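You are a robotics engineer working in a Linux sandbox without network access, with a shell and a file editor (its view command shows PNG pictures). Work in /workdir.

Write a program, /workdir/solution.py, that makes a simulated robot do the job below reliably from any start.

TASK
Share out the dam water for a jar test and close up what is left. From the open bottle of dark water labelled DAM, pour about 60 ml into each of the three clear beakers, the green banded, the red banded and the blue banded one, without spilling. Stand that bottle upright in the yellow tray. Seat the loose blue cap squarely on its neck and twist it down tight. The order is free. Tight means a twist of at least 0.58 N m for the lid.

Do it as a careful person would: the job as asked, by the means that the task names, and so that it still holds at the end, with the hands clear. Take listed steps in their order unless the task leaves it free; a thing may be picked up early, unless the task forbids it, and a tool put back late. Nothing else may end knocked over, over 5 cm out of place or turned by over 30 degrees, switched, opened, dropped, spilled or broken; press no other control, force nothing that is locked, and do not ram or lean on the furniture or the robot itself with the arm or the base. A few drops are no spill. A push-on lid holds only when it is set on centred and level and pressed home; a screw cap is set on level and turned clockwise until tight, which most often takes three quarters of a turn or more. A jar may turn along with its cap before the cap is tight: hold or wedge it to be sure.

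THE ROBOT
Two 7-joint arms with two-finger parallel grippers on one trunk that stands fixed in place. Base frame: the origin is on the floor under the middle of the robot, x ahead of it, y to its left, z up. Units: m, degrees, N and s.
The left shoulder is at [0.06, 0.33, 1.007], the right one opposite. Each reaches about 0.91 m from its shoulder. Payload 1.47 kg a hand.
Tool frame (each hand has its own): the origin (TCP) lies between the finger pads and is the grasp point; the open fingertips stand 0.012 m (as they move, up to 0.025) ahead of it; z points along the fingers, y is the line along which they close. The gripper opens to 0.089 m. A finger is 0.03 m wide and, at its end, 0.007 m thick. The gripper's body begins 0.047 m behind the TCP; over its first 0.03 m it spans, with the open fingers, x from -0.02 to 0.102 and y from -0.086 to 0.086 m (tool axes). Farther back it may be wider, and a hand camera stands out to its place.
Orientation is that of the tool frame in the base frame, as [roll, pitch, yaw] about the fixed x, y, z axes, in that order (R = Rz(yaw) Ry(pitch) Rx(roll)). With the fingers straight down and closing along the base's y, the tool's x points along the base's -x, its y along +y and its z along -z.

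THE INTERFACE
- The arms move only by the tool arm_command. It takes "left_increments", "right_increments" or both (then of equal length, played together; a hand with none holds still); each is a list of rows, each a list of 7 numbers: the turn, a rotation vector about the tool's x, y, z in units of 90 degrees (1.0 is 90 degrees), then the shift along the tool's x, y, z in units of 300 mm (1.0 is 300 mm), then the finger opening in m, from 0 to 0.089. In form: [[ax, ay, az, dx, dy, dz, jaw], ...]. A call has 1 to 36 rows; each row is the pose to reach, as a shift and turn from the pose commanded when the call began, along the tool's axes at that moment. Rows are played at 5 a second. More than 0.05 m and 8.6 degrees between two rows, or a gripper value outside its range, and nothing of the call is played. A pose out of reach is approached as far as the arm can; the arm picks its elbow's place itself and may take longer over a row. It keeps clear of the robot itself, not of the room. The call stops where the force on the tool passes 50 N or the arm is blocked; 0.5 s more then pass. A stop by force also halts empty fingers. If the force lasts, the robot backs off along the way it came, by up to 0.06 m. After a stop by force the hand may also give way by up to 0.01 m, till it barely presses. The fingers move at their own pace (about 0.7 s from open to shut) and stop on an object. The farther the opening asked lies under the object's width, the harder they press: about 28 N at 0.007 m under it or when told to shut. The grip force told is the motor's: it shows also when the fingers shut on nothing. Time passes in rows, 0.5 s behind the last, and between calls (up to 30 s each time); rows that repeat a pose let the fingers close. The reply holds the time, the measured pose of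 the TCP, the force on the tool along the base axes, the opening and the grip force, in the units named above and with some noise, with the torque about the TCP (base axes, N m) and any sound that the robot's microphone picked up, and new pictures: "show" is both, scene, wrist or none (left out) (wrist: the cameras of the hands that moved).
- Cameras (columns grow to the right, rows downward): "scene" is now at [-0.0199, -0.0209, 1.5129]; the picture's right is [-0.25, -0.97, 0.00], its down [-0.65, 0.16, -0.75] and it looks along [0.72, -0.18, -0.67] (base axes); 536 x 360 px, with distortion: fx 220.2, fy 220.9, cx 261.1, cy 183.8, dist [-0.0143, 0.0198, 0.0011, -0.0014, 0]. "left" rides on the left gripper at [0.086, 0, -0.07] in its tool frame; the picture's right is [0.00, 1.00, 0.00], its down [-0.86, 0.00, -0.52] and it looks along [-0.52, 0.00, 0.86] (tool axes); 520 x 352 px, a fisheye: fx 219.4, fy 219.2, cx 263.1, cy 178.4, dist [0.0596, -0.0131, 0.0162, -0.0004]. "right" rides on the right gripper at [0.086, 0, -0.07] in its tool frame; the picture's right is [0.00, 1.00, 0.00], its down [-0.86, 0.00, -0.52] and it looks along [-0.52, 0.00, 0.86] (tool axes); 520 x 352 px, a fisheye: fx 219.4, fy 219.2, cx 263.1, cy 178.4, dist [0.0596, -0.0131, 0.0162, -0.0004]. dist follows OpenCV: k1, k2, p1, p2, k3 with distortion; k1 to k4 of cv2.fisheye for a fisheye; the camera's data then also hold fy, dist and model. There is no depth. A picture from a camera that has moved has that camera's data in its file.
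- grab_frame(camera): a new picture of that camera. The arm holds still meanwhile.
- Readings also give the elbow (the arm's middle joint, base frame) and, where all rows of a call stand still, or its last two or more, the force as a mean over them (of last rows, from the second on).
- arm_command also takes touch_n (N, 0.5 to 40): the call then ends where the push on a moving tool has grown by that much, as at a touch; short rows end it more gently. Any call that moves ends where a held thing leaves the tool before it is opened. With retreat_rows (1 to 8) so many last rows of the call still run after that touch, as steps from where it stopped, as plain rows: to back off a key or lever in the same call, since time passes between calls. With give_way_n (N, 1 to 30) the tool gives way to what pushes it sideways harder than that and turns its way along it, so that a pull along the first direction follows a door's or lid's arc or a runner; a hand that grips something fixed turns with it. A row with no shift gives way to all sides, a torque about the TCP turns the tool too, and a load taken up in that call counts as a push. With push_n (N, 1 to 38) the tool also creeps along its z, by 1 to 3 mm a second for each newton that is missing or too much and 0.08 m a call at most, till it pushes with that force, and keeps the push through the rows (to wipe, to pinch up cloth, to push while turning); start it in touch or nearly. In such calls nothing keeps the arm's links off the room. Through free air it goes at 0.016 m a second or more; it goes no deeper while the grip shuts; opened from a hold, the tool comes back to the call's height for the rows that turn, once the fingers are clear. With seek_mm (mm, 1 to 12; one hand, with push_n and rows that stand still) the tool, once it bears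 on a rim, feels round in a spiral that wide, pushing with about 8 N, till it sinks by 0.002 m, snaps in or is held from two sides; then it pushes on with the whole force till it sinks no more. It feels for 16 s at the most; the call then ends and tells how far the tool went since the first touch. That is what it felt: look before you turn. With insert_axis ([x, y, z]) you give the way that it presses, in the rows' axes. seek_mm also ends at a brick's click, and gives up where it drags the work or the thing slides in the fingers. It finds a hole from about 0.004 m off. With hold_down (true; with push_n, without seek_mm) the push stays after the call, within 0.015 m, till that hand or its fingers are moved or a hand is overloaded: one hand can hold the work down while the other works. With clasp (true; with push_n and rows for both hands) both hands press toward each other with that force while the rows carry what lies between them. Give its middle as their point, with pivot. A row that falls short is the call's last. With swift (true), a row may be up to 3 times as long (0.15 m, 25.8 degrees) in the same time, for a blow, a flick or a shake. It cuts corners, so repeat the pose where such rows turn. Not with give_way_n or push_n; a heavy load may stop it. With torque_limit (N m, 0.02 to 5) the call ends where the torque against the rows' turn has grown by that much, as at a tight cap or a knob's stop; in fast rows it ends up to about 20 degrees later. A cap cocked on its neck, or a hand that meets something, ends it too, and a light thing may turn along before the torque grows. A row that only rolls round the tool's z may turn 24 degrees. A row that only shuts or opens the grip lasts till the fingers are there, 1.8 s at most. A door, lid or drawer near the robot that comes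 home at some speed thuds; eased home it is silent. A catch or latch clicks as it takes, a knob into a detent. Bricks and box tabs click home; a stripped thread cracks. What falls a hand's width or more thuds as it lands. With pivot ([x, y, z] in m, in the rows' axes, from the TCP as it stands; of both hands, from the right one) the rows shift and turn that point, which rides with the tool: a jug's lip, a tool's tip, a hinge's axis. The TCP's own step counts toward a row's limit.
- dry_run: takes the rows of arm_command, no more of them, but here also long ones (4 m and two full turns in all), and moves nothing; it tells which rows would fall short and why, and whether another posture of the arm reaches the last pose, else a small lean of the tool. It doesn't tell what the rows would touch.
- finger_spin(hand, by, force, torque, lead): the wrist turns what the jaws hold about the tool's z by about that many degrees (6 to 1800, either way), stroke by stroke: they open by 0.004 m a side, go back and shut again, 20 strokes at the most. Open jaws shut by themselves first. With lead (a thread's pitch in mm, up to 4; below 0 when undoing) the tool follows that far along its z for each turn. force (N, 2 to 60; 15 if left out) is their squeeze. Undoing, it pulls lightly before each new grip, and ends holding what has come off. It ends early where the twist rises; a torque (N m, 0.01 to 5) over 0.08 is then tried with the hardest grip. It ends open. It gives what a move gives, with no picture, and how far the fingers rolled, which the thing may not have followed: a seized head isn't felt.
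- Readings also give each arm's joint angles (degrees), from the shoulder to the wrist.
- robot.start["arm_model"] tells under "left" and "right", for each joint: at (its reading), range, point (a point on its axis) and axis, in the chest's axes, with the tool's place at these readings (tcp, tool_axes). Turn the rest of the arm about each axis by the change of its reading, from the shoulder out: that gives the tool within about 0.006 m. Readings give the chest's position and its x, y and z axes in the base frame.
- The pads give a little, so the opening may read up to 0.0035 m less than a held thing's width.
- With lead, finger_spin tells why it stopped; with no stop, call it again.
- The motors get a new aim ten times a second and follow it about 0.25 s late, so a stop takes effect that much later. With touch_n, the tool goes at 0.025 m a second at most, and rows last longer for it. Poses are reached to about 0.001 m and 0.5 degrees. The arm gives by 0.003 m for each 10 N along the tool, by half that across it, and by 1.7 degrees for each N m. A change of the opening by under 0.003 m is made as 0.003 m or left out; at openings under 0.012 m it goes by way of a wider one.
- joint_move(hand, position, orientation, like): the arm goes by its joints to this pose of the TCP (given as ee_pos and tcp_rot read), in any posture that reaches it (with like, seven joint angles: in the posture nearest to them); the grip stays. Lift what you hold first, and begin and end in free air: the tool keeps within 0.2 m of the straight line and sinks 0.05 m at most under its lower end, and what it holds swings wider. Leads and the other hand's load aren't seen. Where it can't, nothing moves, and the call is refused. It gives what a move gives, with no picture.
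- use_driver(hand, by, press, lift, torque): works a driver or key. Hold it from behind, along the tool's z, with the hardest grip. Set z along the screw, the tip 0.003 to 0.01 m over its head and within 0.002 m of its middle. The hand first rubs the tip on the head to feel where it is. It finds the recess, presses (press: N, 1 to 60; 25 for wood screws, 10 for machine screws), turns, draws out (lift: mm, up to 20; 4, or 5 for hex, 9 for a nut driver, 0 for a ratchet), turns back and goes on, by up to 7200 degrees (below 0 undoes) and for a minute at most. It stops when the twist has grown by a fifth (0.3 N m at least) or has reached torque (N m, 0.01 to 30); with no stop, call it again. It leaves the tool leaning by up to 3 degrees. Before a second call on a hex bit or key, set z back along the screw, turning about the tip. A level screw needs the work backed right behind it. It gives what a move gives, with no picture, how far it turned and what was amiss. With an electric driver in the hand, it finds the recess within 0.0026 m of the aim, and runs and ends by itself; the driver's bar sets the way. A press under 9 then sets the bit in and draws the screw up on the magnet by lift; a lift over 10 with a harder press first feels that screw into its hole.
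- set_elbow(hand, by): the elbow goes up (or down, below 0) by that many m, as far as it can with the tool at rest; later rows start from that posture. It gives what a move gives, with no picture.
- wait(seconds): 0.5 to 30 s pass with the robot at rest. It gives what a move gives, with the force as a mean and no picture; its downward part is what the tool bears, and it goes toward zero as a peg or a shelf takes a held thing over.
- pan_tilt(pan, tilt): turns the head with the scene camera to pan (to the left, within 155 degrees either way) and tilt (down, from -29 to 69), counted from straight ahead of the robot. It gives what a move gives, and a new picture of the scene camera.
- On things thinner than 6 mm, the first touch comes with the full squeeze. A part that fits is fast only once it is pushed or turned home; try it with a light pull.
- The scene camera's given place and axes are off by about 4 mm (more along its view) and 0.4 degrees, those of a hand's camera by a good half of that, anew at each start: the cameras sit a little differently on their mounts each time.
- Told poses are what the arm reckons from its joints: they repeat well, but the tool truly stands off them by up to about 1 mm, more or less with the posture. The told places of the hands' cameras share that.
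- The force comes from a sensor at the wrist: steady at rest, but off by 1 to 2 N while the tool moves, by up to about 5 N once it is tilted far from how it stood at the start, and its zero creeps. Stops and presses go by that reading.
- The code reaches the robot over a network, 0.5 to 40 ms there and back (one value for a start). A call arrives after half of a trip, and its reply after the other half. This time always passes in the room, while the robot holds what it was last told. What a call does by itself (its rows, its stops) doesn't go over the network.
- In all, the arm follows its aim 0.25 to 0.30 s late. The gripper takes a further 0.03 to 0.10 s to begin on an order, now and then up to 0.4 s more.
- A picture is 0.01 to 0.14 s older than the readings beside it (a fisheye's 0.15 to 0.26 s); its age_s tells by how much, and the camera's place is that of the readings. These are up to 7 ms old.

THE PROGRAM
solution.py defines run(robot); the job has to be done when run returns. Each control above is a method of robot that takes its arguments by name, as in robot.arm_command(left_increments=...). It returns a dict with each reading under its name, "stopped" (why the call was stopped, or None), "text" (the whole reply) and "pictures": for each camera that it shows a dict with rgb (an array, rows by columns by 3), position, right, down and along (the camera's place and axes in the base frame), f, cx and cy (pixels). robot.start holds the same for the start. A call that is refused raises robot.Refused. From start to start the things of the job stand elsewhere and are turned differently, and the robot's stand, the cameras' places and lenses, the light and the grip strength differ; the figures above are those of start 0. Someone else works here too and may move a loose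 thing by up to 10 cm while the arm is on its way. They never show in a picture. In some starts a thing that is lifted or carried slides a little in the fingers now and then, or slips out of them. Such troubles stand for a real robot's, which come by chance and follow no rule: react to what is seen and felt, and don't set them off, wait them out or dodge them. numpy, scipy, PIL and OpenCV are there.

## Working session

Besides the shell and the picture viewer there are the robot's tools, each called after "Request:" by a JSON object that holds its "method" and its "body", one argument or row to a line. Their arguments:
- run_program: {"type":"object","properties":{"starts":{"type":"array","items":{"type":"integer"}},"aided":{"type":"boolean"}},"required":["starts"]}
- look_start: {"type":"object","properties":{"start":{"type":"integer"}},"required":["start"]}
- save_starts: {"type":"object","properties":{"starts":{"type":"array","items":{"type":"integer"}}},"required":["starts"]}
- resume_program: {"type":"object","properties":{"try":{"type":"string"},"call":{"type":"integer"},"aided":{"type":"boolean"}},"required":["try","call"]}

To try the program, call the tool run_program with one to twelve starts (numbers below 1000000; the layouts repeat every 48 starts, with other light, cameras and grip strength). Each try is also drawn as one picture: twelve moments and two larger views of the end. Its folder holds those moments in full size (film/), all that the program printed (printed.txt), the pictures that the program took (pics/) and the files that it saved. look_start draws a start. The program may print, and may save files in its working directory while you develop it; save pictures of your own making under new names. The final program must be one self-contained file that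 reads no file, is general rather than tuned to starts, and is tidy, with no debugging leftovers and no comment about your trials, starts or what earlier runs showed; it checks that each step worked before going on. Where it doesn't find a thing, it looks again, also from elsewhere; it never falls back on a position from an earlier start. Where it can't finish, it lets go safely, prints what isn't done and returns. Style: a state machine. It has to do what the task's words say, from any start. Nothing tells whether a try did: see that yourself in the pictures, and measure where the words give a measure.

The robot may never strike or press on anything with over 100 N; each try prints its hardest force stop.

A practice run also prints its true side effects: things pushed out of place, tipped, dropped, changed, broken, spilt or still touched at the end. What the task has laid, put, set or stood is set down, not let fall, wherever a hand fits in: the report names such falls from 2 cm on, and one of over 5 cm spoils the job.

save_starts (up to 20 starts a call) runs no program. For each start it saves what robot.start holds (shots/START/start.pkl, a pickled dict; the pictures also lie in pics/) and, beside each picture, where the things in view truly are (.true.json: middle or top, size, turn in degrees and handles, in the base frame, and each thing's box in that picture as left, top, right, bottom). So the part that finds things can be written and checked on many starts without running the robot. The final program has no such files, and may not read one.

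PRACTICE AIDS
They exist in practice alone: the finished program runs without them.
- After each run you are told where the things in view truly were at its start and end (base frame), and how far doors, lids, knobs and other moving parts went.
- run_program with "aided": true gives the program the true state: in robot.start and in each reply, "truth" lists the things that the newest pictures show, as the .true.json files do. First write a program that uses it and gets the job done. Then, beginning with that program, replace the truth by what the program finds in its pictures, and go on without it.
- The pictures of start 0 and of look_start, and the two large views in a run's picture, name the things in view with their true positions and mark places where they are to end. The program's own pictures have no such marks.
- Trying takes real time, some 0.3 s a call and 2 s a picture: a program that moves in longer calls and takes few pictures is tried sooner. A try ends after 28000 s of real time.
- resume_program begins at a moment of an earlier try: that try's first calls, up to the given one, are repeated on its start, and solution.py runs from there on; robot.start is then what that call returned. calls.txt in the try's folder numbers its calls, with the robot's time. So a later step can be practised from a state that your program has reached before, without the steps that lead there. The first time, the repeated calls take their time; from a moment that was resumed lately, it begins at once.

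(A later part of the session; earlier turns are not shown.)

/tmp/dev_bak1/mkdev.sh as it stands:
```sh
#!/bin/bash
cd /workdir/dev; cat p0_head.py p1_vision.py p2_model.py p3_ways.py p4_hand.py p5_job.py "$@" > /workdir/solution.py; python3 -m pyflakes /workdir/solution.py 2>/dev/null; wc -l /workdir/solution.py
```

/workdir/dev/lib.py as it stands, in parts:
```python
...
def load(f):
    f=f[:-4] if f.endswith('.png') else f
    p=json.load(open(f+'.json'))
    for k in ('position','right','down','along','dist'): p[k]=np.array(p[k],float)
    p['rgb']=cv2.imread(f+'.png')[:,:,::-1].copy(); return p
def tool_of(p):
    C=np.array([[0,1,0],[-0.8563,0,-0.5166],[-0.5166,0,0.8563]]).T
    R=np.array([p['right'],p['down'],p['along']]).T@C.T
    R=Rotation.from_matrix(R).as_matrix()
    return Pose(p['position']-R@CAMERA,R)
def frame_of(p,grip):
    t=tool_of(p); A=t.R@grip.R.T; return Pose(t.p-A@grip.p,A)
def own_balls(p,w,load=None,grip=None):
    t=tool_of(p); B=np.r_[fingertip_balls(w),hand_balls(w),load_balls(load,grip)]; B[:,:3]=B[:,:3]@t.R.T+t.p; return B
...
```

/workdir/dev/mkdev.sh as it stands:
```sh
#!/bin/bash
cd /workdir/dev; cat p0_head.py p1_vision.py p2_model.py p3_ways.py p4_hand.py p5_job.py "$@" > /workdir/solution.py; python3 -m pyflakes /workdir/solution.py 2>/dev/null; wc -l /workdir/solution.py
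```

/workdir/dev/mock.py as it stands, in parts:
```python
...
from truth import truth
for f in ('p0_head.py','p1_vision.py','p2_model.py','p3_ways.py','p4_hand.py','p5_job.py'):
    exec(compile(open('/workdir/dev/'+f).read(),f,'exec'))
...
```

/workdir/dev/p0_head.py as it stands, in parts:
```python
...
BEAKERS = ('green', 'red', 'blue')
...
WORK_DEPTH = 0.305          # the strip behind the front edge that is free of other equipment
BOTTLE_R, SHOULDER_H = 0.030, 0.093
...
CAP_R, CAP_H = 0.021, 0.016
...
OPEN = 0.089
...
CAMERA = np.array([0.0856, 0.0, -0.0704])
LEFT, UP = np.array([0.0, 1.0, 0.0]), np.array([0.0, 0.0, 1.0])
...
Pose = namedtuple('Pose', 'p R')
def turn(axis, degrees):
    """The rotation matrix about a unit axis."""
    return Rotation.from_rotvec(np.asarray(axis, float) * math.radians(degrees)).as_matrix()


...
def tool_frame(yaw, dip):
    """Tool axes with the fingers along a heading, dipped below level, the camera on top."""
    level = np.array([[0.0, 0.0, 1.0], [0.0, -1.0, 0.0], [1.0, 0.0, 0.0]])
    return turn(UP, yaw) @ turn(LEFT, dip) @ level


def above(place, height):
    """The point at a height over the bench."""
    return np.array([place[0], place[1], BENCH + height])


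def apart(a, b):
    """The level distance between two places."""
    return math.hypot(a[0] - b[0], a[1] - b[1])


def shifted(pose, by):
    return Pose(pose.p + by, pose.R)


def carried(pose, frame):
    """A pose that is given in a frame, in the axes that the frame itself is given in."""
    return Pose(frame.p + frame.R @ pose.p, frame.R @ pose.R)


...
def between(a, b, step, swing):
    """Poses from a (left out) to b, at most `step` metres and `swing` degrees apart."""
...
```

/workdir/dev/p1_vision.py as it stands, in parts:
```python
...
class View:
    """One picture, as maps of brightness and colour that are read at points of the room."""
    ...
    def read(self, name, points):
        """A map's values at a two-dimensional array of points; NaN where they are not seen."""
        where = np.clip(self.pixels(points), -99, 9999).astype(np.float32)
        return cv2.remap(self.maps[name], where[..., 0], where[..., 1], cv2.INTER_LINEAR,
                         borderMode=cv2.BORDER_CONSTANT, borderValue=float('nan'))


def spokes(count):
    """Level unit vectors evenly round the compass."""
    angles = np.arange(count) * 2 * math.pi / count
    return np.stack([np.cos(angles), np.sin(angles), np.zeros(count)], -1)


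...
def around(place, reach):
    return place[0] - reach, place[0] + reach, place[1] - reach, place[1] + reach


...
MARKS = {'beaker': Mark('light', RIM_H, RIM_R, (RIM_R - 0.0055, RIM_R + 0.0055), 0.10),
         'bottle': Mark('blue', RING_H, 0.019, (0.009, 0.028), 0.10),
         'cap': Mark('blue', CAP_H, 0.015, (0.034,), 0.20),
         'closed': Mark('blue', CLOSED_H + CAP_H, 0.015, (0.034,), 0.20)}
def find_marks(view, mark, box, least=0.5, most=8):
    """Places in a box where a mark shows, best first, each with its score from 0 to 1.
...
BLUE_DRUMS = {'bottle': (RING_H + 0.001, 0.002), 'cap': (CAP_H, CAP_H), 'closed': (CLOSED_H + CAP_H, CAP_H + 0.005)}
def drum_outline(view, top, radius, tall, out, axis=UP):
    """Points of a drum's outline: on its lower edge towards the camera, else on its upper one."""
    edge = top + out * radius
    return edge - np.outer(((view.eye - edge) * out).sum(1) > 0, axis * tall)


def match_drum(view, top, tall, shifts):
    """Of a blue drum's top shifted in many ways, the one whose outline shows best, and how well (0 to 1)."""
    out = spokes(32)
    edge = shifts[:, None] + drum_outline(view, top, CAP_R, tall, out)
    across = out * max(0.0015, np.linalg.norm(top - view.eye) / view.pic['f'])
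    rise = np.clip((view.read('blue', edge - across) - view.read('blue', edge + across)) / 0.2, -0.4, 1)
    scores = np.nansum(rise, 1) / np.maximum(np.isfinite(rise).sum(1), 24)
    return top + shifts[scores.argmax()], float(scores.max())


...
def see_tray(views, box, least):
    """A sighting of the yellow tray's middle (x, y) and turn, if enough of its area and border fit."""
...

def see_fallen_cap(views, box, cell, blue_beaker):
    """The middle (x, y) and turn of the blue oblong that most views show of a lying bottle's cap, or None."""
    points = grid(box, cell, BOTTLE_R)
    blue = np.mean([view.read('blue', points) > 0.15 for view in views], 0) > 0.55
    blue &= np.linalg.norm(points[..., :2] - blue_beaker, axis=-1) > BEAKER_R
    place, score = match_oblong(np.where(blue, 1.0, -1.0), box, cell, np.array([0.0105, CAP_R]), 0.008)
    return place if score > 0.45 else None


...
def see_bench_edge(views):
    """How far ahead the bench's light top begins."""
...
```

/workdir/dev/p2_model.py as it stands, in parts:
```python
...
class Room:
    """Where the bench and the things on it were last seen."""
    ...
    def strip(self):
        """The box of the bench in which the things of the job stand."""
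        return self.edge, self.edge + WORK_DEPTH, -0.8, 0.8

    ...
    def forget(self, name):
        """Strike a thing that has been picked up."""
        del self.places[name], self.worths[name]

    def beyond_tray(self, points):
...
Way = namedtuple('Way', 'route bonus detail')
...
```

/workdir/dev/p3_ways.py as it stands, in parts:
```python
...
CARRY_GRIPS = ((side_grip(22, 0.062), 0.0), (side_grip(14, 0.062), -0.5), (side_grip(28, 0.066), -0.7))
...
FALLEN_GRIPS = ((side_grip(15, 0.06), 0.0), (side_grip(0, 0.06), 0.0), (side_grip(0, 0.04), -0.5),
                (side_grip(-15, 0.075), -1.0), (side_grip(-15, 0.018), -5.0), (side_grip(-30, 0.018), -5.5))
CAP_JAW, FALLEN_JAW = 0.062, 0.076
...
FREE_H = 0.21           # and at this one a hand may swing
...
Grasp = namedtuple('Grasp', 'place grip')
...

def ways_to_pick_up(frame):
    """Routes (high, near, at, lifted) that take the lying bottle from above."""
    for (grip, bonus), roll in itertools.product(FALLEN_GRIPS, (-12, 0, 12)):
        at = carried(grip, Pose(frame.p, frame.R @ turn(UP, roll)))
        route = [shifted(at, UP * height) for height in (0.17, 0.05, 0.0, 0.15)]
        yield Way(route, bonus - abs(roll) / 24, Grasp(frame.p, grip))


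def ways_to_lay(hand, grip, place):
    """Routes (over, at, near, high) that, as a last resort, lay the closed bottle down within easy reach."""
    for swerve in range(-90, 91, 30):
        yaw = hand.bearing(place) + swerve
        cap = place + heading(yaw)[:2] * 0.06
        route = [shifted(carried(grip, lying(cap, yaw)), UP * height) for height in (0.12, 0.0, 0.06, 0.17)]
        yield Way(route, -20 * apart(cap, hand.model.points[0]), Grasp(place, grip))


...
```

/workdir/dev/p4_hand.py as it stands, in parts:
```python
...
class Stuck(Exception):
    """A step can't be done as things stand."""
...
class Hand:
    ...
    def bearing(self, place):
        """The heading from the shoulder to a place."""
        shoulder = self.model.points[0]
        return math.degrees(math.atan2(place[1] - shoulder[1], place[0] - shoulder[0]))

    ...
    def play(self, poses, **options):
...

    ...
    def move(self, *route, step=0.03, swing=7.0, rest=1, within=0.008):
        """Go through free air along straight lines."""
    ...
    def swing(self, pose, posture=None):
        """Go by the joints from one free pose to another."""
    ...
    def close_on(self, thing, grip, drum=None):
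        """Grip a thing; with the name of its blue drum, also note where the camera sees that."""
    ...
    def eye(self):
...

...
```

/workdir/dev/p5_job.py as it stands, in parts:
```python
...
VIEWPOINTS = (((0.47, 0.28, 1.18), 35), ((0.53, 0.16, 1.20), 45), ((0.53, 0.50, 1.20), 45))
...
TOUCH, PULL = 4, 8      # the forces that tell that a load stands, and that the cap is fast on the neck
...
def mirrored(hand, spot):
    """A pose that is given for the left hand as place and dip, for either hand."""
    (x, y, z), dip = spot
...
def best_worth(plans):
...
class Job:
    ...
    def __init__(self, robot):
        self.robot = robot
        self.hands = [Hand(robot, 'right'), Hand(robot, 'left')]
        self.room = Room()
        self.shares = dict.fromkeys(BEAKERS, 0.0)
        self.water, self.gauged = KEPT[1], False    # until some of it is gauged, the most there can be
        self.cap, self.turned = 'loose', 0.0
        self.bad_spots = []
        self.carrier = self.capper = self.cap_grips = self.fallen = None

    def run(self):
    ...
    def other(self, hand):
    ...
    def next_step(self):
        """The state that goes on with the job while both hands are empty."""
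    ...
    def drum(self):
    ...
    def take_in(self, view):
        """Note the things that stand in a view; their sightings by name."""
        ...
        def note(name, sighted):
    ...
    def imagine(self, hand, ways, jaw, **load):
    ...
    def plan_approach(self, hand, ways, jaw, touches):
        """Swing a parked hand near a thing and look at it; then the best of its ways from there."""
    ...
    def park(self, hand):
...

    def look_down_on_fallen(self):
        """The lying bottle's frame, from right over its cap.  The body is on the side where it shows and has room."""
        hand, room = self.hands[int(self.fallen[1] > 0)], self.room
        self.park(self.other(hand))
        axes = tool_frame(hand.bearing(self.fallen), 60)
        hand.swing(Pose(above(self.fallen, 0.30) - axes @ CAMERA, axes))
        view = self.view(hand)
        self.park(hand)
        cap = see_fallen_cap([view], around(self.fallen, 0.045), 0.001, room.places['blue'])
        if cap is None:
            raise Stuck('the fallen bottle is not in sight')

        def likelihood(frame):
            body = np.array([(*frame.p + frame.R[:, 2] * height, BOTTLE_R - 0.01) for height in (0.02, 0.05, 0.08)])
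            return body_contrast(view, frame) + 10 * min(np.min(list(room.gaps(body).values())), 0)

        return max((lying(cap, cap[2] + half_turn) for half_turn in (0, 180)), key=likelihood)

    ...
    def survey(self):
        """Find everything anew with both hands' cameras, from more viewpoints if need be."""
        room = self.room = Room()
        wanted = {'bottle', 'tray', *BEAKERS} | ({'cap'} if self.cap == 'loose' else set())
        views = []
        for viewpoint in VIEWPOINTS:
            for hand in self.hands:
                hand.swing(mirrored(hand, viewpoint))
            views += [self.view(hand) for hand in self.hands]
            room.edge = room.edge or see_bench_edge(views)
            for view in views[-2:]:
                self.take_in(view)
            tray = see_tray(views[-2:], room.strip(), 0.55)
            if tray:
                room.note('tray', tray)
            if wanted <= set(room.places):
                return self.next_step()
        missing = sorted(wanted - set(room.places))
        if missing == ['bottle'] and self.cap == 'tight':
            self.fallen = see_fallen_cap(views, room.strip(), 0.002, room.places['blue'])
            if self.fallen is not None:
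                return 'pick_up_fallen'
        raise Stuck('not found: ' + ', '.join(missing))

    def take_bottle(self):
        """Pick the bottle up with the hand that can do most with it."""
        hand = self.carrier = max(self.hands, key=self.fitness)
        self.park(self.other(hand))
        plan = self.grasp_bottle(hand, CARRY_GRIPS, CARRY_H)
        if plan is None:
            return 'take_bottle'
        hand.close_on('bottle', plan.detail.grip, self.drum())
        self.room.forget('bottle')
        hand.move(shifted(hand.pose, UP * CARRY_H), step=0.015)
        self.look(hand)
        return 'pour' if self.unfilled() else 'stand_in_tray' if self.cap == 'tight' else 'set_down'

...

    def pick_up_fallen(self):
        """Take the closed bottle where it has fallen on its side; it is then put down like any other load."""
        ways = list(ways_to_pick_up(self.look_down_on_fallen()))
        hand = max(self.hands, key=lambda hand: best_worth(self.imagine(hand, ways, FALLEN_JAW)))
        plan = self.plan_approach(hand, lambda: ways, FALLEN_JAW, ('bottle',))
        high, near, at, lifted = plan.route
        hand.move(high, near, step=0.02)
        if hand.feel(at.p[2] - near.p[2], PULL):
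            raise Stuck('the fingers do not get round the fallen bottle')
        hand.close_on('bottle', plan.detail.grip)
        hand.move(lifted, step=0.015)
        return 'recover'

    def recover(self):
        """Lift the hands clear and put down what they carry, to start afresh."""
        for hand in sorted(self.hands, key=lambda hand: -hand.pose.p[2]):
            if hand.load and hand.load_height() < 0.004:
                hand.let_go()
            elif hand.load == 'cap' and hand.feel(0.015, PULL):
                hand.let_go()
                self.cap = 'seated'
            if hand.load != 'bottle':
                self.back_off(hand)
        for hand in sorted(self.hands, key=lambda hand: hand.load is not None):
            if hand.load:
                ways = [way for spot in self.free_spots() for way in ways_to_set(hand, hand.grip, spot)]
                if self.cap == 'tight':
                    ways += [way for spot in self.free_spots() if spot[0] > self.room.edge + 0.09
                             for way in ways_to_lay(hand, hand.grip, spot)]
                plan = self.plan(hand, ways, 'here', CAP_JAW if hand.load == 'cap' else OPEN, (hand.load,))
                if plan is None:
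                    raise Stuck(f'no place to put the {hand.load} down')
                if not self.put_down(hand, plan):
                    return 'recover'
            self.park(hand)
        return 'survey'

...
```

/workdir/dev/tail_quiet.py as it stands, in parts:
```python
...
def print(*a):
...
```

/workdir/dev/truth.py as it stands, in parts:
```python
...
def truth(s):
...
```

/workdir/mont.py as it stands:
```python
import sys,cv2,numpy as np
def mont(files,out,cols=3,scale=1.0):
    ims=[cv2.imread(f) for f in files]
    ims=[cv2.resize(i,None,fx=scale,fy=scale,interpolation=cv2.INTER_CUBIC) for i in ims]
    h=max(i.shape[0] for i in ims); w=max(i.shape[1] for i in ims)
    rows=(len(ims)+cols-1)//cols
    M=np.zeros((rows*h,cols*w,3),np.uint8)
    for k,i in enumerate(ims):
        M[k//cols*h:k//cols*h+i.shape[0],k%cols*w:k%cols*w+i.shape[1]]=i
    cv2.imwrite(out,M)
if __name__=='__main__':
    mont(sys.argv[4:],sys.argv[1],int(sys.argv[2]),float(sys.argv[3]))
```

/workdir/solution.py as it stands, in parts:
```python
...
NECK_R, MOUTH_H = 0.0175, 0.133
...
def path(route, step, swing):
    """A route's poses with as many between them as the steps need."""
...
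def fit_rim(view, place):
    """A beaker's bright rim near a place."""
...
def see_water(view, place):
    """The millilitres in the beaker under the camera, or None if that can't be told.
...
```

```bash
cd /workdir/dev; python3 - <<'E'
def sub(f,a,b):
    s=open(f).read(); assert s.count(a)==1,(f,a,s.count(a)); open(f,'w').write(s.replace(a,b))
def cut(f,a,b,new):
    s=open(f).read(); i=s.index(a); j=s.index(b,i); open(f,'w').write(s[:i]+new+s[j:])
sub('p1_vision.py','''def match_drum(view, top, tall, shifts):
    """Of a blue drum's top shifted in many ways, the one whose outline shows best, and how well (0 to 1)."""
    out = spokes(32)
    edge = shifts[:, None] + drum_outline(view, top, CAP_R, tall, out)
''','''def match_drum(view, top, tall, shifts, axes=np.eye(3)):
    """Of a blue drum's top shifted in many ways, the one whose outline shows best, and how well (0 to 1)."""
    out = spokes(32) @ axes.T
    edge = shifts[:, None] + drum_outline(view, top, CAP_R, tall, out, axes[:, 2])
''')
sub('p1_vision.py','''def see_fallen_cap(''','''def see_leaning(views, box, kind):
    """The frame of a bottle that has come to rest on the edge of its foot, or None.

    Its tilted top gives only a weak mark, but one on whose place the views agree.
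    """
    marks = [place for view in views for place, _ in find_marks(view, MARKS[kind], box, least=0.2, most=4)]
    agreeing = max(([each for each in marks if apart(each, mark) < 0.012] for mark in marks), key=len, default=[])
    if len(agreeing) < 3:
        return None
    (height, tall), shifts = BLUE_DRUMS[kind], np.mgrid[-14:15:2, -14:15:2, 0:1].reshape(3, -1).T / 1000
    best, frame = 0.35, None
    for towards, lean in itertools.product(range(0, 360, 10), (0, 23, 33)):
        axes = turn(UP, towards) @ turn(LEFT, lean)
        top = above(np.mean(agreeing, 0), height * axes[2, 2] - BOTTLE_R * axes[2, 0])
        tops, scores = zip(*(match_drum(view, top, tall, shifts, axes) for view in views))
        if np.mean(scores) > best:
            best, frame = np.mean(scores), Pose(np.average(tops, 0, np.square(scores)) - axes[:, 2] * height, axes)
    return frame


def see_fallen_cap(''')
cut('p3_ways.py','def ways_to_pick_up(','def ways_to_lay(','''def ways_to_pick_up(frame, grips, rolls):
    """Routes (high, near, at, lifted) that take a leaning or lying bottle from some sides of its axis."""
    for (grip, bonus), roll in itertools.product(grips, rolls):
        at = carried(grip, Pose(frame.p, frame.R @ turn(UP, roll)))
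        near = shifted(at, -at.R[:, 2] * 0.06)
        route = [Pose(above(near.p, FREE_H), at.R), near, at, shifted(at, UP * 0.14)]
        yield Way(route, bonus - 2 * abs(at.R[2, 1]), Grasp(frame.p, grip))


''')
sub('p2_model.py','''        del self.places[name], self.worths[name]
''','''        self.places.pop(name, None)
        self.worths.pop(name, None)
''')
sub('p5_job.py','''        self.bad_spots = []
        self.carrier = self.capper = self.cap_grips = self.fallen = None
''','''        self.views, self.bad_spots = [], []
        self.carrier = self.capper = self.cap_grips = None
''')
cut('p5_job.py','    def look_down_on_fallen(','        def likelihood(','''    def find_lying(self):
        """The frame of the closed bottle on its side, by the survey's views and then from right over its cap."""
        room = self.room
        cap = see_fallen_cap(self.views, room.strip(), 0.002, room.places['blue'])
        if cap is None or self.cap != 'tight':
            raise Stuck('not found: bottle')
        hand = self.hands[int(cap[1] > 0)]
        self.park(self.other(hand))
        axes = tool_frame(hand.bearing(cap), 60)
        hand.swing(Pose(above(cap, 0.30) - axes @ CAMERA, axes))
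        view = self.view(hand)
        cap = see_fallen_cap([view], around(cap, 0.045), 0.001, room.places['blue'])
        if cap is None:
            raise Stuck('the fallen bottle is not in sight')

''')
sub('p5_job.py','''        def likelihood(frame):
''','''        def likelihood(frame):      # the body is on the side of the cap where it shows and has room
''')
cut('p5_job.py','''        room = self.room = Room()
        wanted''','''    def take_bottle(''','''        room = self.room = Room()
        wanted = {'bottle', 'tray', *BEAKERS} | ({'cap'} if self.cap == 'loose' else set())
        self.views = []
        for viewpoint in VIEWPOINTS:
            for hand in self.hands:
                hand.swing(mirrored(hand, viewpoint))
            views = [self.view(hand) for hand in self.hands]
            self.views += views
            room.edge = room.edge or see_bench_edge(views)
            for view in views:
                self.take_in(view)
            tray = see_tray(views, room.strip(), 0.55)
            if tray:
                room.note('tray', tray)
            missing = sorted(wanted - set(room.places))
            if not missing:
                return self.next_step()
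        if missing == ['bottle']:
            return 'pick_up_fallen'
        raise Stuck('not found: ' + ', '.join(missing))

''')
cut('p5_job.py','    def pick_up_fallen(','    def recover(','''    def pick_up_fallen(self):
        """Take the bottle where it leans or lies after a fall; it is then put down like any other load."""
        leaning = see_leaning(self.views, self.room.strip(), self.drum())
        if leaning:
            ways, jaw = list(ways_to_pick_up(leaning, CARRY_GRIPS, range(0, 360, 15))), OPEN
        else:
            ways, jaw = list(ways_to_pick_up(self.find_lying(), FALLEN_GRIPS, (-12, 0, 12))), FALLEN_JAW
        hand = max(self.hands, key=lambda hand: best_worth(self.imagine(hand, ways, jaw)))
        self.park(self.other(hand))
        plan = self.plan_approach(hand, lambda: ways, jaw, ('bottle',))
        high, near, at, lifted = plan.route
        hand.move(high, near, step=0.02)
        if hand.play(between(near, at, 0.003, 1) + [at], touch_n=PULL)['stopped']:
            raise Stuck('the fingers do not get round the fallen bottle')
        hand.close_on('bottle', plan.detail.grip)
        self.room.forget('bottle')
        hand.move(lifted, step=0.015)
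        return 'recover'

''')
E
cat > t_lean3.py <<'E'
from t_fall import *
F=[f for f in sorted(glob.glob('../runs/043_start3038/pics/*.png')) if '/000_' not in f][7:]
for k in range(0,54,12):
    t=time.time(); fr=see_leaning([View(p,own_balls(p,.089)) for p in map(load,F[k:k+6])],(.548,.548+WORK_DEPTH,-.8,.8),'bottle')
    print(fr and ((fr.p+fr.R[:,2]*.066).round(3),fr.R[:,2].round(2)),'%.1fs'%(time.time()-t))
for run in ('037_start3038','036_start3035','038_start3039','039_start3041','040_start3042','041_start3044'):
    F=sorted(glob.glob(f'../runs/{run}/pics/*.png')); F=[f for f in F if '/000_' not in f][:6]; e=json.load(open('edges.json'))[str(int(run[-4:])%48)]['edge']
    V=[View(p,own_balls(p,.089)) for p in map(load,F)]
    print(run,[see_leaning(V,(e,e+WORK_DEPTH,-.8,.8),k) for k in('closed','bottle')])
E
python3 t_lean3.py
```

```text
(array([0.75 , 0.177, 0.952]), array([ 0.34, -0.2 ,  0.92])) 1.0s
(array([0.75 , 0.177, 0.952]), array([ 0.34, -0.2 ,  0.92])) 0.9s
(array([0.75 , 0.177, 0.952]), array([ 0.34, -0.2 ,  0.92])) 0.9s
(array([0.75 , 0.177, 0.952]), array([ 0.34, -0.2 ,  0.92])) 0.9s
(array([0.75 , 0.177, 0.952]), array([ 0.34, -0.2 ,  0.92])) 1.0s
037_start3038 [None, None]
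036_start3035 [None, None]
038_start3039 [None, None]
039_start3041 [None, None]
040_start3042 [None, None]
041_start3044 [None, None]
```

```bash
cd /workdir/dev; ./mkdev.sh
```

```text
1694 /workdir/solution.py
```

Request:
{"method": "resume_program", "body": {
  "try": "043_start3038",
  "call": 22
}}

```text
start 3038: the program ran to its end; ended at 438 s after 233 calls; force stops 0; side effects: none; picture: runs/044_start3038/film.png
truly, at the start (base frame, m): sample bottle middle [0.711, 0.181, 0.946], turned 108.0 degrees; green banded beaker middle [0.717, 0.088, 0.925], turned -88.0 degrees; red banded beaker middle [0.72, -0.045, 0.925], turned -171.0 degrees; blue banded beaker middle [0.611, -0.001, 0.925], turned -45.0 degrees; yellow fittings tray top [0.672, 0.42, 0.883], turned -109.0 degrees
truly, at the end (base frame, m): sample bottle middle [0.683, 0.434, 0.95], turned 175.0 degrees; green banded beaker middle [0.717, 0.088, 0.925], turned -88.0 degrees; red banded beaker middle [0.72, -0.045, 0.925], turned -171.0 degrees; blue banded beaker middle [0.611, -0.001, 0.925], turned -45.0 degrees; yellow fittings tray top [0.672, 0.42, 0.883], turned -110.0 degrees; lid middle [0.683, 0.434, 1.013], turned 56.0 degrees; fittings tray middle [0.672, 0.42, 0.9], turned -110.0 degrees
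truly, parts that move: vials drawer slides from 0 (shut) to 368 (open) mm: 0 at the start, 0 to 0 on the way, 0 at the end; electrode arm slides from 0 (shut) to 90 (open) mm: 0.1 at the start, 0.1 to 0.1 on the way, 0.1 at the end; acidity meter read button slides from 0 (shut) to 3 (open) mm: -0 at the start, -0 to -0 on the way, -0 at the end; turbidity meter power button slides from 0 (shut) to 3 (open) mm: -0 at the start, -0 to -0 on the way, -0 at the end; acidity meter power button slides from 0 (shut) to 3 (open) mm: -0 at the start, -0 to -0 on the way, -0 at the end; turbidity meter zero button slides from 0 (shut) to 3 (open) mm: -0 at the start, -0 to -0 on the way, -0 at the end; turbidity meter read button slides from 0 (shut) to 3 (open) mm: -0 at the start, -0 to -0 on the way, -0 at the end; turbidity meter lid turns from 0 (shut) to 100 (open) degrees: -0 at the start, -0 to -0 on the way, -0 at the end
survey
pick_up_fallen
recover
survey
take_bottle
pour
  the red beaker has 14 ml
  the red beaker has 67 ml
pour
  the blue beaker has 40 ml
  the bottle has slid by 5 mm
pour
  the green beaker has 40 ml
pour
  the blue beaker has 63 ml
pour
  the green beaker has 55 ml
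  the green beaker has 57 ml
pour
set_down
take_cap
steady_bottle
seat_cap
  the cap has slid by 4 mm
tighten
  the cap bears a twist of 0.89 N m
leave_bottle
take_bottle
stand_in_tray
survey
Done.
```

```bash
cd /workdir/dev; cp ../solution.py clean_v6.py; ./mkdev.sh tail_fallen.py; cat > t_gauge.py <<'E'
from lib import *
run=sys.argv[1]; T=truth(int(run.split('start')[-1])%48); keep=[]
for f in sorted(glob.glob(run+'/pics/*.png')):
    if '/000_' in f: continue
    p=load(f); fr=frame_of(p,CARRY_GRIPS[0][0]); tilt=math.degrees(math.acos(np.clip(fr.R[2,2],-1,1)))
    if 42<tilt<80 and abs(tool_of(p).R[2,1])>.4:
        b=min(BEAKERS,key=lambda b:apart(T[b],fr.p+fr.R[:,2]*MOUTH_H)); v=View(p,own_balls(p,.058,'bottle',CARRY_GRIPS[0][0])); rim=fit_rim(v,T[b]); w=see_water(v,T[b])
        print(os.path.basename(f),b,'tilt %.0f rim %.2f r %.1f'%(tilt,rim.support,rim.radius*1e3),w and round(w,1))
E
python3 t_gauge.py ../runs/044_start3038
```

```text
1712 /workdir/solution.py
103_left.png red tilt 57 rim 1.00 r 35.6 14.2
111_left.png red tilt 63 rim 0.96 r 35.8 67.2
121_left.png blue tilt 62 rim 0.83 r 35.1 0.0
128_left.png blue tilt 69 rim 0.77 r 35.1 39.7
138_left.png green tilt 66 rim 1.00 r 34.9 0.0
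145_left.png green tilt 72 rim 1.00 r 34.9 None
155_left.png blue tilt 71 rim 0.82 r 35.0 42.2
162_left.png blue tilt 73 rim 0.76 r 35.0 63.3
171_left.png green tilt 73 rim 0.65 r 35.9 33.9
178_left.png green tilt 73 rim 0.60 r 36.1 55.1
184_left.png green tilt 73 rim 0.70 r 36.1 56.4
```

Request:
{"method": "resume_program", "body": {
  "try": "029_start3038",
  "call": 171
}}

```text
start 3038: the program crashed; ended at 294 s after 0 calls; force stops 0; side effects: bottle dam tipped; picture: runs/045_start3038/film.png
truly, at the start (base frame, m): sample bottle middle [0.711, 0.181, 0.946], turned 108.0 degrees; green banded beaker middle [0.717, 0.088, 0.925], turned -88.0 degrees; red banded beaker middle [0.72, -0.045, 0.925], turned -171.0 degrees; blue banded beaker middle [0.611, -0.001, 0.925], turned -45.0 degrees; yellow fittings tray top [0.672, 0.42, 0.883], turned -109.0 degrees
truly, at the end (base frame, m): sample bottle middle [0.658, 0.055, 0.91], turned -137.0 degrees; green banded beaker middle [0.717, 0.088, 0.925], turned -88.0 degrees; red banded beaker middle [0.72, -0.045, 0.925], turned -171.0 degrees; blue banded beaker middle [0.611, -0.001, 0.925], turned -45.0 degrees; yellow fittings tray top [0.672, 0.42, 0.883], turned -109.0 degrees; fittings tray middle [0.672, 0.42, 0.9], turned -109.0 degrees; lid middle [0.7, 0.01, 0.91], turned 43.0 degrees
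truly, parts that move: vials drawer slides from 0 (shut) to 368 (open) mm: 0 at the start, 0 to 0 on the way, 0 at the end; electrode arm slides from 0 (shut) to 90 (open) mm: 0.1 at the start, 0.1 to 0.1 on the way, 0.1 at the end; turbidity meter lid turns from 0 (shut) to 100 (open) degrees: -0 at the start, -0 to -0 on the way, -0 at the end; ball valve handle turns from 0 (shut) to 90 (open) degrees: -0 at the start, -0 to -0 on the way, -0 at the end
Traceback (most recent call last):
  File "solution.py", line 1700, in run
    plan0, look0 = job.plan, job.look_down_on_fallen
                             ^^^^^^^^^^^^^^^^^^^^^^^
AttributeError: 'Job' object has no attribute 'look_down_on_fallen'
```

Request:
{"method": "resume_program", "body": {
  "try": "033_start3041",
  "call": 183
}}

```text
start 3041: the program crashed; ended at 339 s after 0 calls; force stops 0; side effects: bottle dam tipped; picture: runs/046_start3041/film.png
truly, at the start (base frame, m): sample bottle middle [0.79, 0.139, 0.946], turned 45.0 degrees; green banded beaker middle [0.764, -0.007, 0.925], turned -85.0 degrees; red banded beaker middle [0.754, -0.247, 0.925], turned -157.0 degrees; blue banded beaker middle [0.719, -0.148, 0.925], turned -176.0 degrees; yellow fittings tray top [0.665, 0.556, 0.883], turned 7.0 degrees
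truly, at the end (base frame, m): sample bottle middle [0.631, 0.18, 0.91], turned 175.0 degrees; green banded beaker middle [0.764, -0.007, 0.925], turned -85.0 degrees; red banded beaker middle [0.754, -0.247, 0.925], turned -157.0 degrees; blue banded beaker middle [0.719, -0.148, 0.925], turned -176.0 degrees; yellow fittings tray top [0.665, 0.556, 0.883], turned 7.0 degrees; fittings tray middle [0.665, 0.556, 0.9], turned 7.0 degrees
truly, parts that move: turbidity meter lid turns from 0 (shut) to 100 (open) degrees: -0 at the start, -0 to -0 on the way, -0 at the end; electrode arm slides from 0 (shut) to 90 (open) mm: 0.1 at the start, 0.1 to 0.1 on the way, 0.1 at the end; ball valve handle turns from 0 (shut) to 90 (open) degrees: -0 at the start, -0 to -0 on the way, -0 at the end; elbows drawer slides from 0 (shut) to 368 (open) mm: 0 at the start, 0 to 0 on the way, 0 at the end; dosing pump dose dial turns from 0 (shut) to 120 (open) degrees: -0 at the start, -0 to -0 on the way, -0 at the end; left glassware cupboard door turns from 0 (shut) to 100 (open) degrees: 0 at the start, 0 to 0 on the way, 0 at the end
Traceback (most recent call last):
  File "solution.py", line 1700, in run
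    plan0, look0 = job.plan, job.look_down_on_fallen
                             ^^^^^^^^^^^^^^^^^^^^^^^
AttributeError: 'Job' object has no attribute 'look_down_on_fallen'
```

```bash
cd /workdir/dev; sed -i 's/look_down_on_fallen/find_lying/g' tail_fallen.py; ./mkdev.sh tail_fallen.py; cd ../runs/044_start3038/pics; python3 /workdir/mont.py /tmp/a.png 3 1.0 138_left.png 145_left.png 171_left.png
```

```text
1712 /workdir/solution.py
```

View /tmp/a.png

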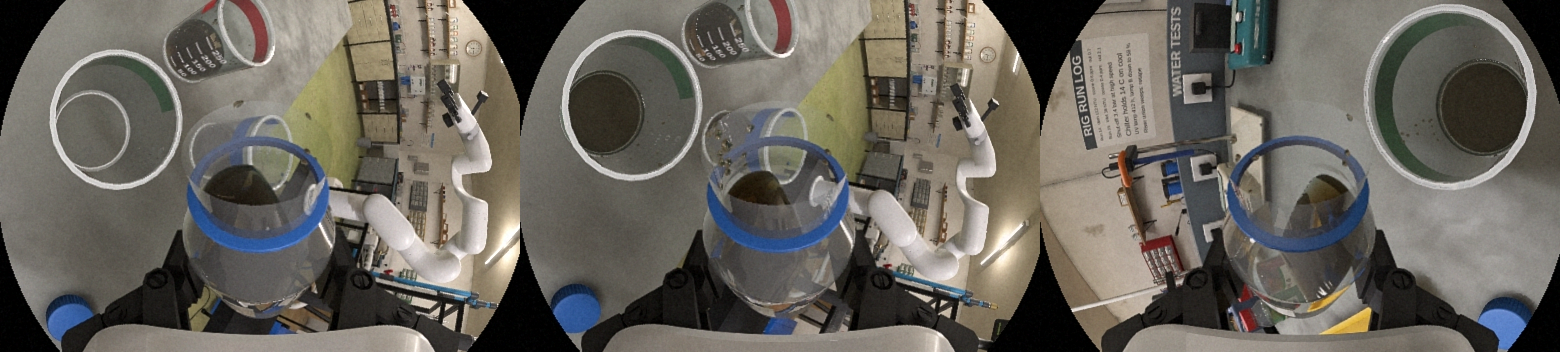

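Request:
{"method": "resume_program", "body": {
  "try": "029_start3038",
  "call": 171
}}

```text
start 3038: the program ran to its end; ended at 469 s after 122 calls; force stops 0; side effects: bottle dam tipped; picture: runs/047_start3038/film.png
truly, at the start (base frame, m): sample bottle middle [0.711, 0.181, 0.946], turned 108.0 degrees; green banded beaker middle [0.717, 0.088, 0.925], turned -88.0 degrees; red banded beaker middle [0.72, -0.045, 0.925], turned -171.0 degrees; blue banded beaker middle [0.611, -0.001, 0.925], turned -45.0 degrees; yellow fittings tray top [0.672, 0.42, 0.883], turned -109.0 degrees
truly, at the end (base frame, m): sample bottle middle [0.658, 0.055, 0.91], turned -137.0 degrees; green banded beaker middle [0.717, 0.088, 0.925], turned -88.0 degrees; red banded beaker middle [0.72, -0.045, 0.925], turned -171.0 degrees; blue banded beaker middle [0.611, -0.001, 0.925], turned -45.0 degrees; yellow fittings tray top [0.672, 0.42, 0.883], turned -109.0 degrees
truly, parts that move: turbidity meter power button slides from 0 (shut) to 3 (open) mm: -0 at the start, -0 to -0 on the way, -0 at the end; turbidity meter zero button slides from 0 (shut) to 3 (open) mm: -0 at the start, -0 to -0 on the way, -0 at the end; turbidity meter read button slides from 0 (shut) to 3 (open) mm: -0 at the start, -0 to -0 on the way, -0 at the end
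survey
pick_up_fallen
   middle [ 0.737 -0.031  0.91 ] [-0.63  0.78  0.  ]
   plan right swing None
   plan right here None
  the right hand has no clear way to the bottle
recover
survey
pick_up_fallen
   middle [ 0.736 -0.03   0.91 ] [-0.63  0.78  0.  ]
   plan right swing None
   plan right here None
  the right hand has no clear way to the bottle
recover
survey
pick_up_fallen
   middle [ 0.739 -0.03   0.91 ] [-0.67  0.74  0.  ]
   plan right swing None
   plan right here None
  the right hand has no clear way to the bottle
recover
survey
pick_up_fallen
   middle [ 0.737 -0.03   0.91 ] [-0.63  0.78  0.  ]
   plan right swing None
   plan right here None
  the right hand has no clear way to the bottle
recover
survey
pick_up_fallen
   middle [ 0.737 -0.031  0.91 ] [-0.63  0.78  0.  ]
   plan right swing None
   plan right here None
  the right hand has no clear way to the bottle
recover
survey
pick_up_fallen
   middle [ 0.737 -0.031  0.91 ] [-0.63  0.78  0.  ]
   plan right swing None
   plan right here None
  the right hand has no clear way to the bottle
recover
survey
give_up
recover
Not done: the bottle is not in the tray
```

Request:
{"method": "resume_program", "body": {
  "try": "033_start3041",
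  "call": 183
}}

```text
start 3041: the program ran to its end; ended at 443 s after 63 calls; force stops 0; side effects: none; picture: runs/048_start3041/film.png
truly, at the start (base frame, m): sample bottle middle [0.79, 0.139, 0.946], turned 45.0 degrees; green banded beaker middle [0.764, -0.007, 0.925], turned -85.0 degrees; red banded beaker middle [0.754, -0.247, 0.925], turned -157.0 degrees; blue banded beaker middle [0.719, -0.148, 0.925], turned -176.0 degrees; yellow fittings tray top [0.665, 0.556, 0.883], turned 7.0 degrees
truly, at the end (base frame, m): sample bottle middle [0.662, 0.557, 0.95], turned 84.0 degrees; green banded beaker middle [0.764, -0.007, 0.925], turned -85.0 degrees; red banded beaker middle [0.754, -0.247, 0.925], turned -157.0 degrees; blue banded beaker middle [0.719, -0.148, 0.925], turned -176.0 degrees; yellow fittings tray top [0.665, 0.556, 0.883], turned 7.0 degrees; lid middle [0.662, 0.557, 1.013], turned 89.0 degrees; fittings tray middle [0.665, 0.556, 0.9], turned 7.0 degrees
truly, parts that move: turbidity meter power button slides from 0 (shut) to 3 (open) mm: -0 at the start, -0 to -0 on the way, -0 at the end; acidity meter read button slides from 0 (shut) to 3 (open) mm: -0 at the start, -0 to -0 on the way, -0 at the end; acidity meter power button slides from 0 (shut) to 3 (open) mm: -0 at the start, -0 to -0 on the way, -0 at the end; electrode arm slides from 0 (shut) to 90 (open) mm: 0.1 at the start, 0.1 to 0.1 on the way, 0.1 at the end; vials drawer slides from 0 (shut) to 368 (open) mm: 0 at the start, 0 to 0 on the way, 0 at the end; dishes drawer slides from 0 (shut) to 368 (open) mm: 0 at the start, 0 to 0 on the way, 0 at the end
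survey
pick_up_fallen
   middle [0.631 0.179 0.91 ] [0.1  0.99 0.  ]
   plan left here (np.float64(-0.2), array([0.624, 0.114, 0.91 ]), np.float64(0.06), 15)
recover
   plan left here (np.float64(-0.2), array([0.752, 0.335]), np.float64(0.06), 15)
survey
take_bottle
   plan left swing (np.float64(-1.7), array([0.755, 0.335]), np.float64(0.062), 22)
   plan left here (np.float64(-1.7), array([0.754, 0.337]), np.float64(0.062), 22)
stand_in_tray
   plan left here (np.float64(-0.5), array([0.662, 0.56 ]), np.float64(0.062), 22)
survey
Done.
```

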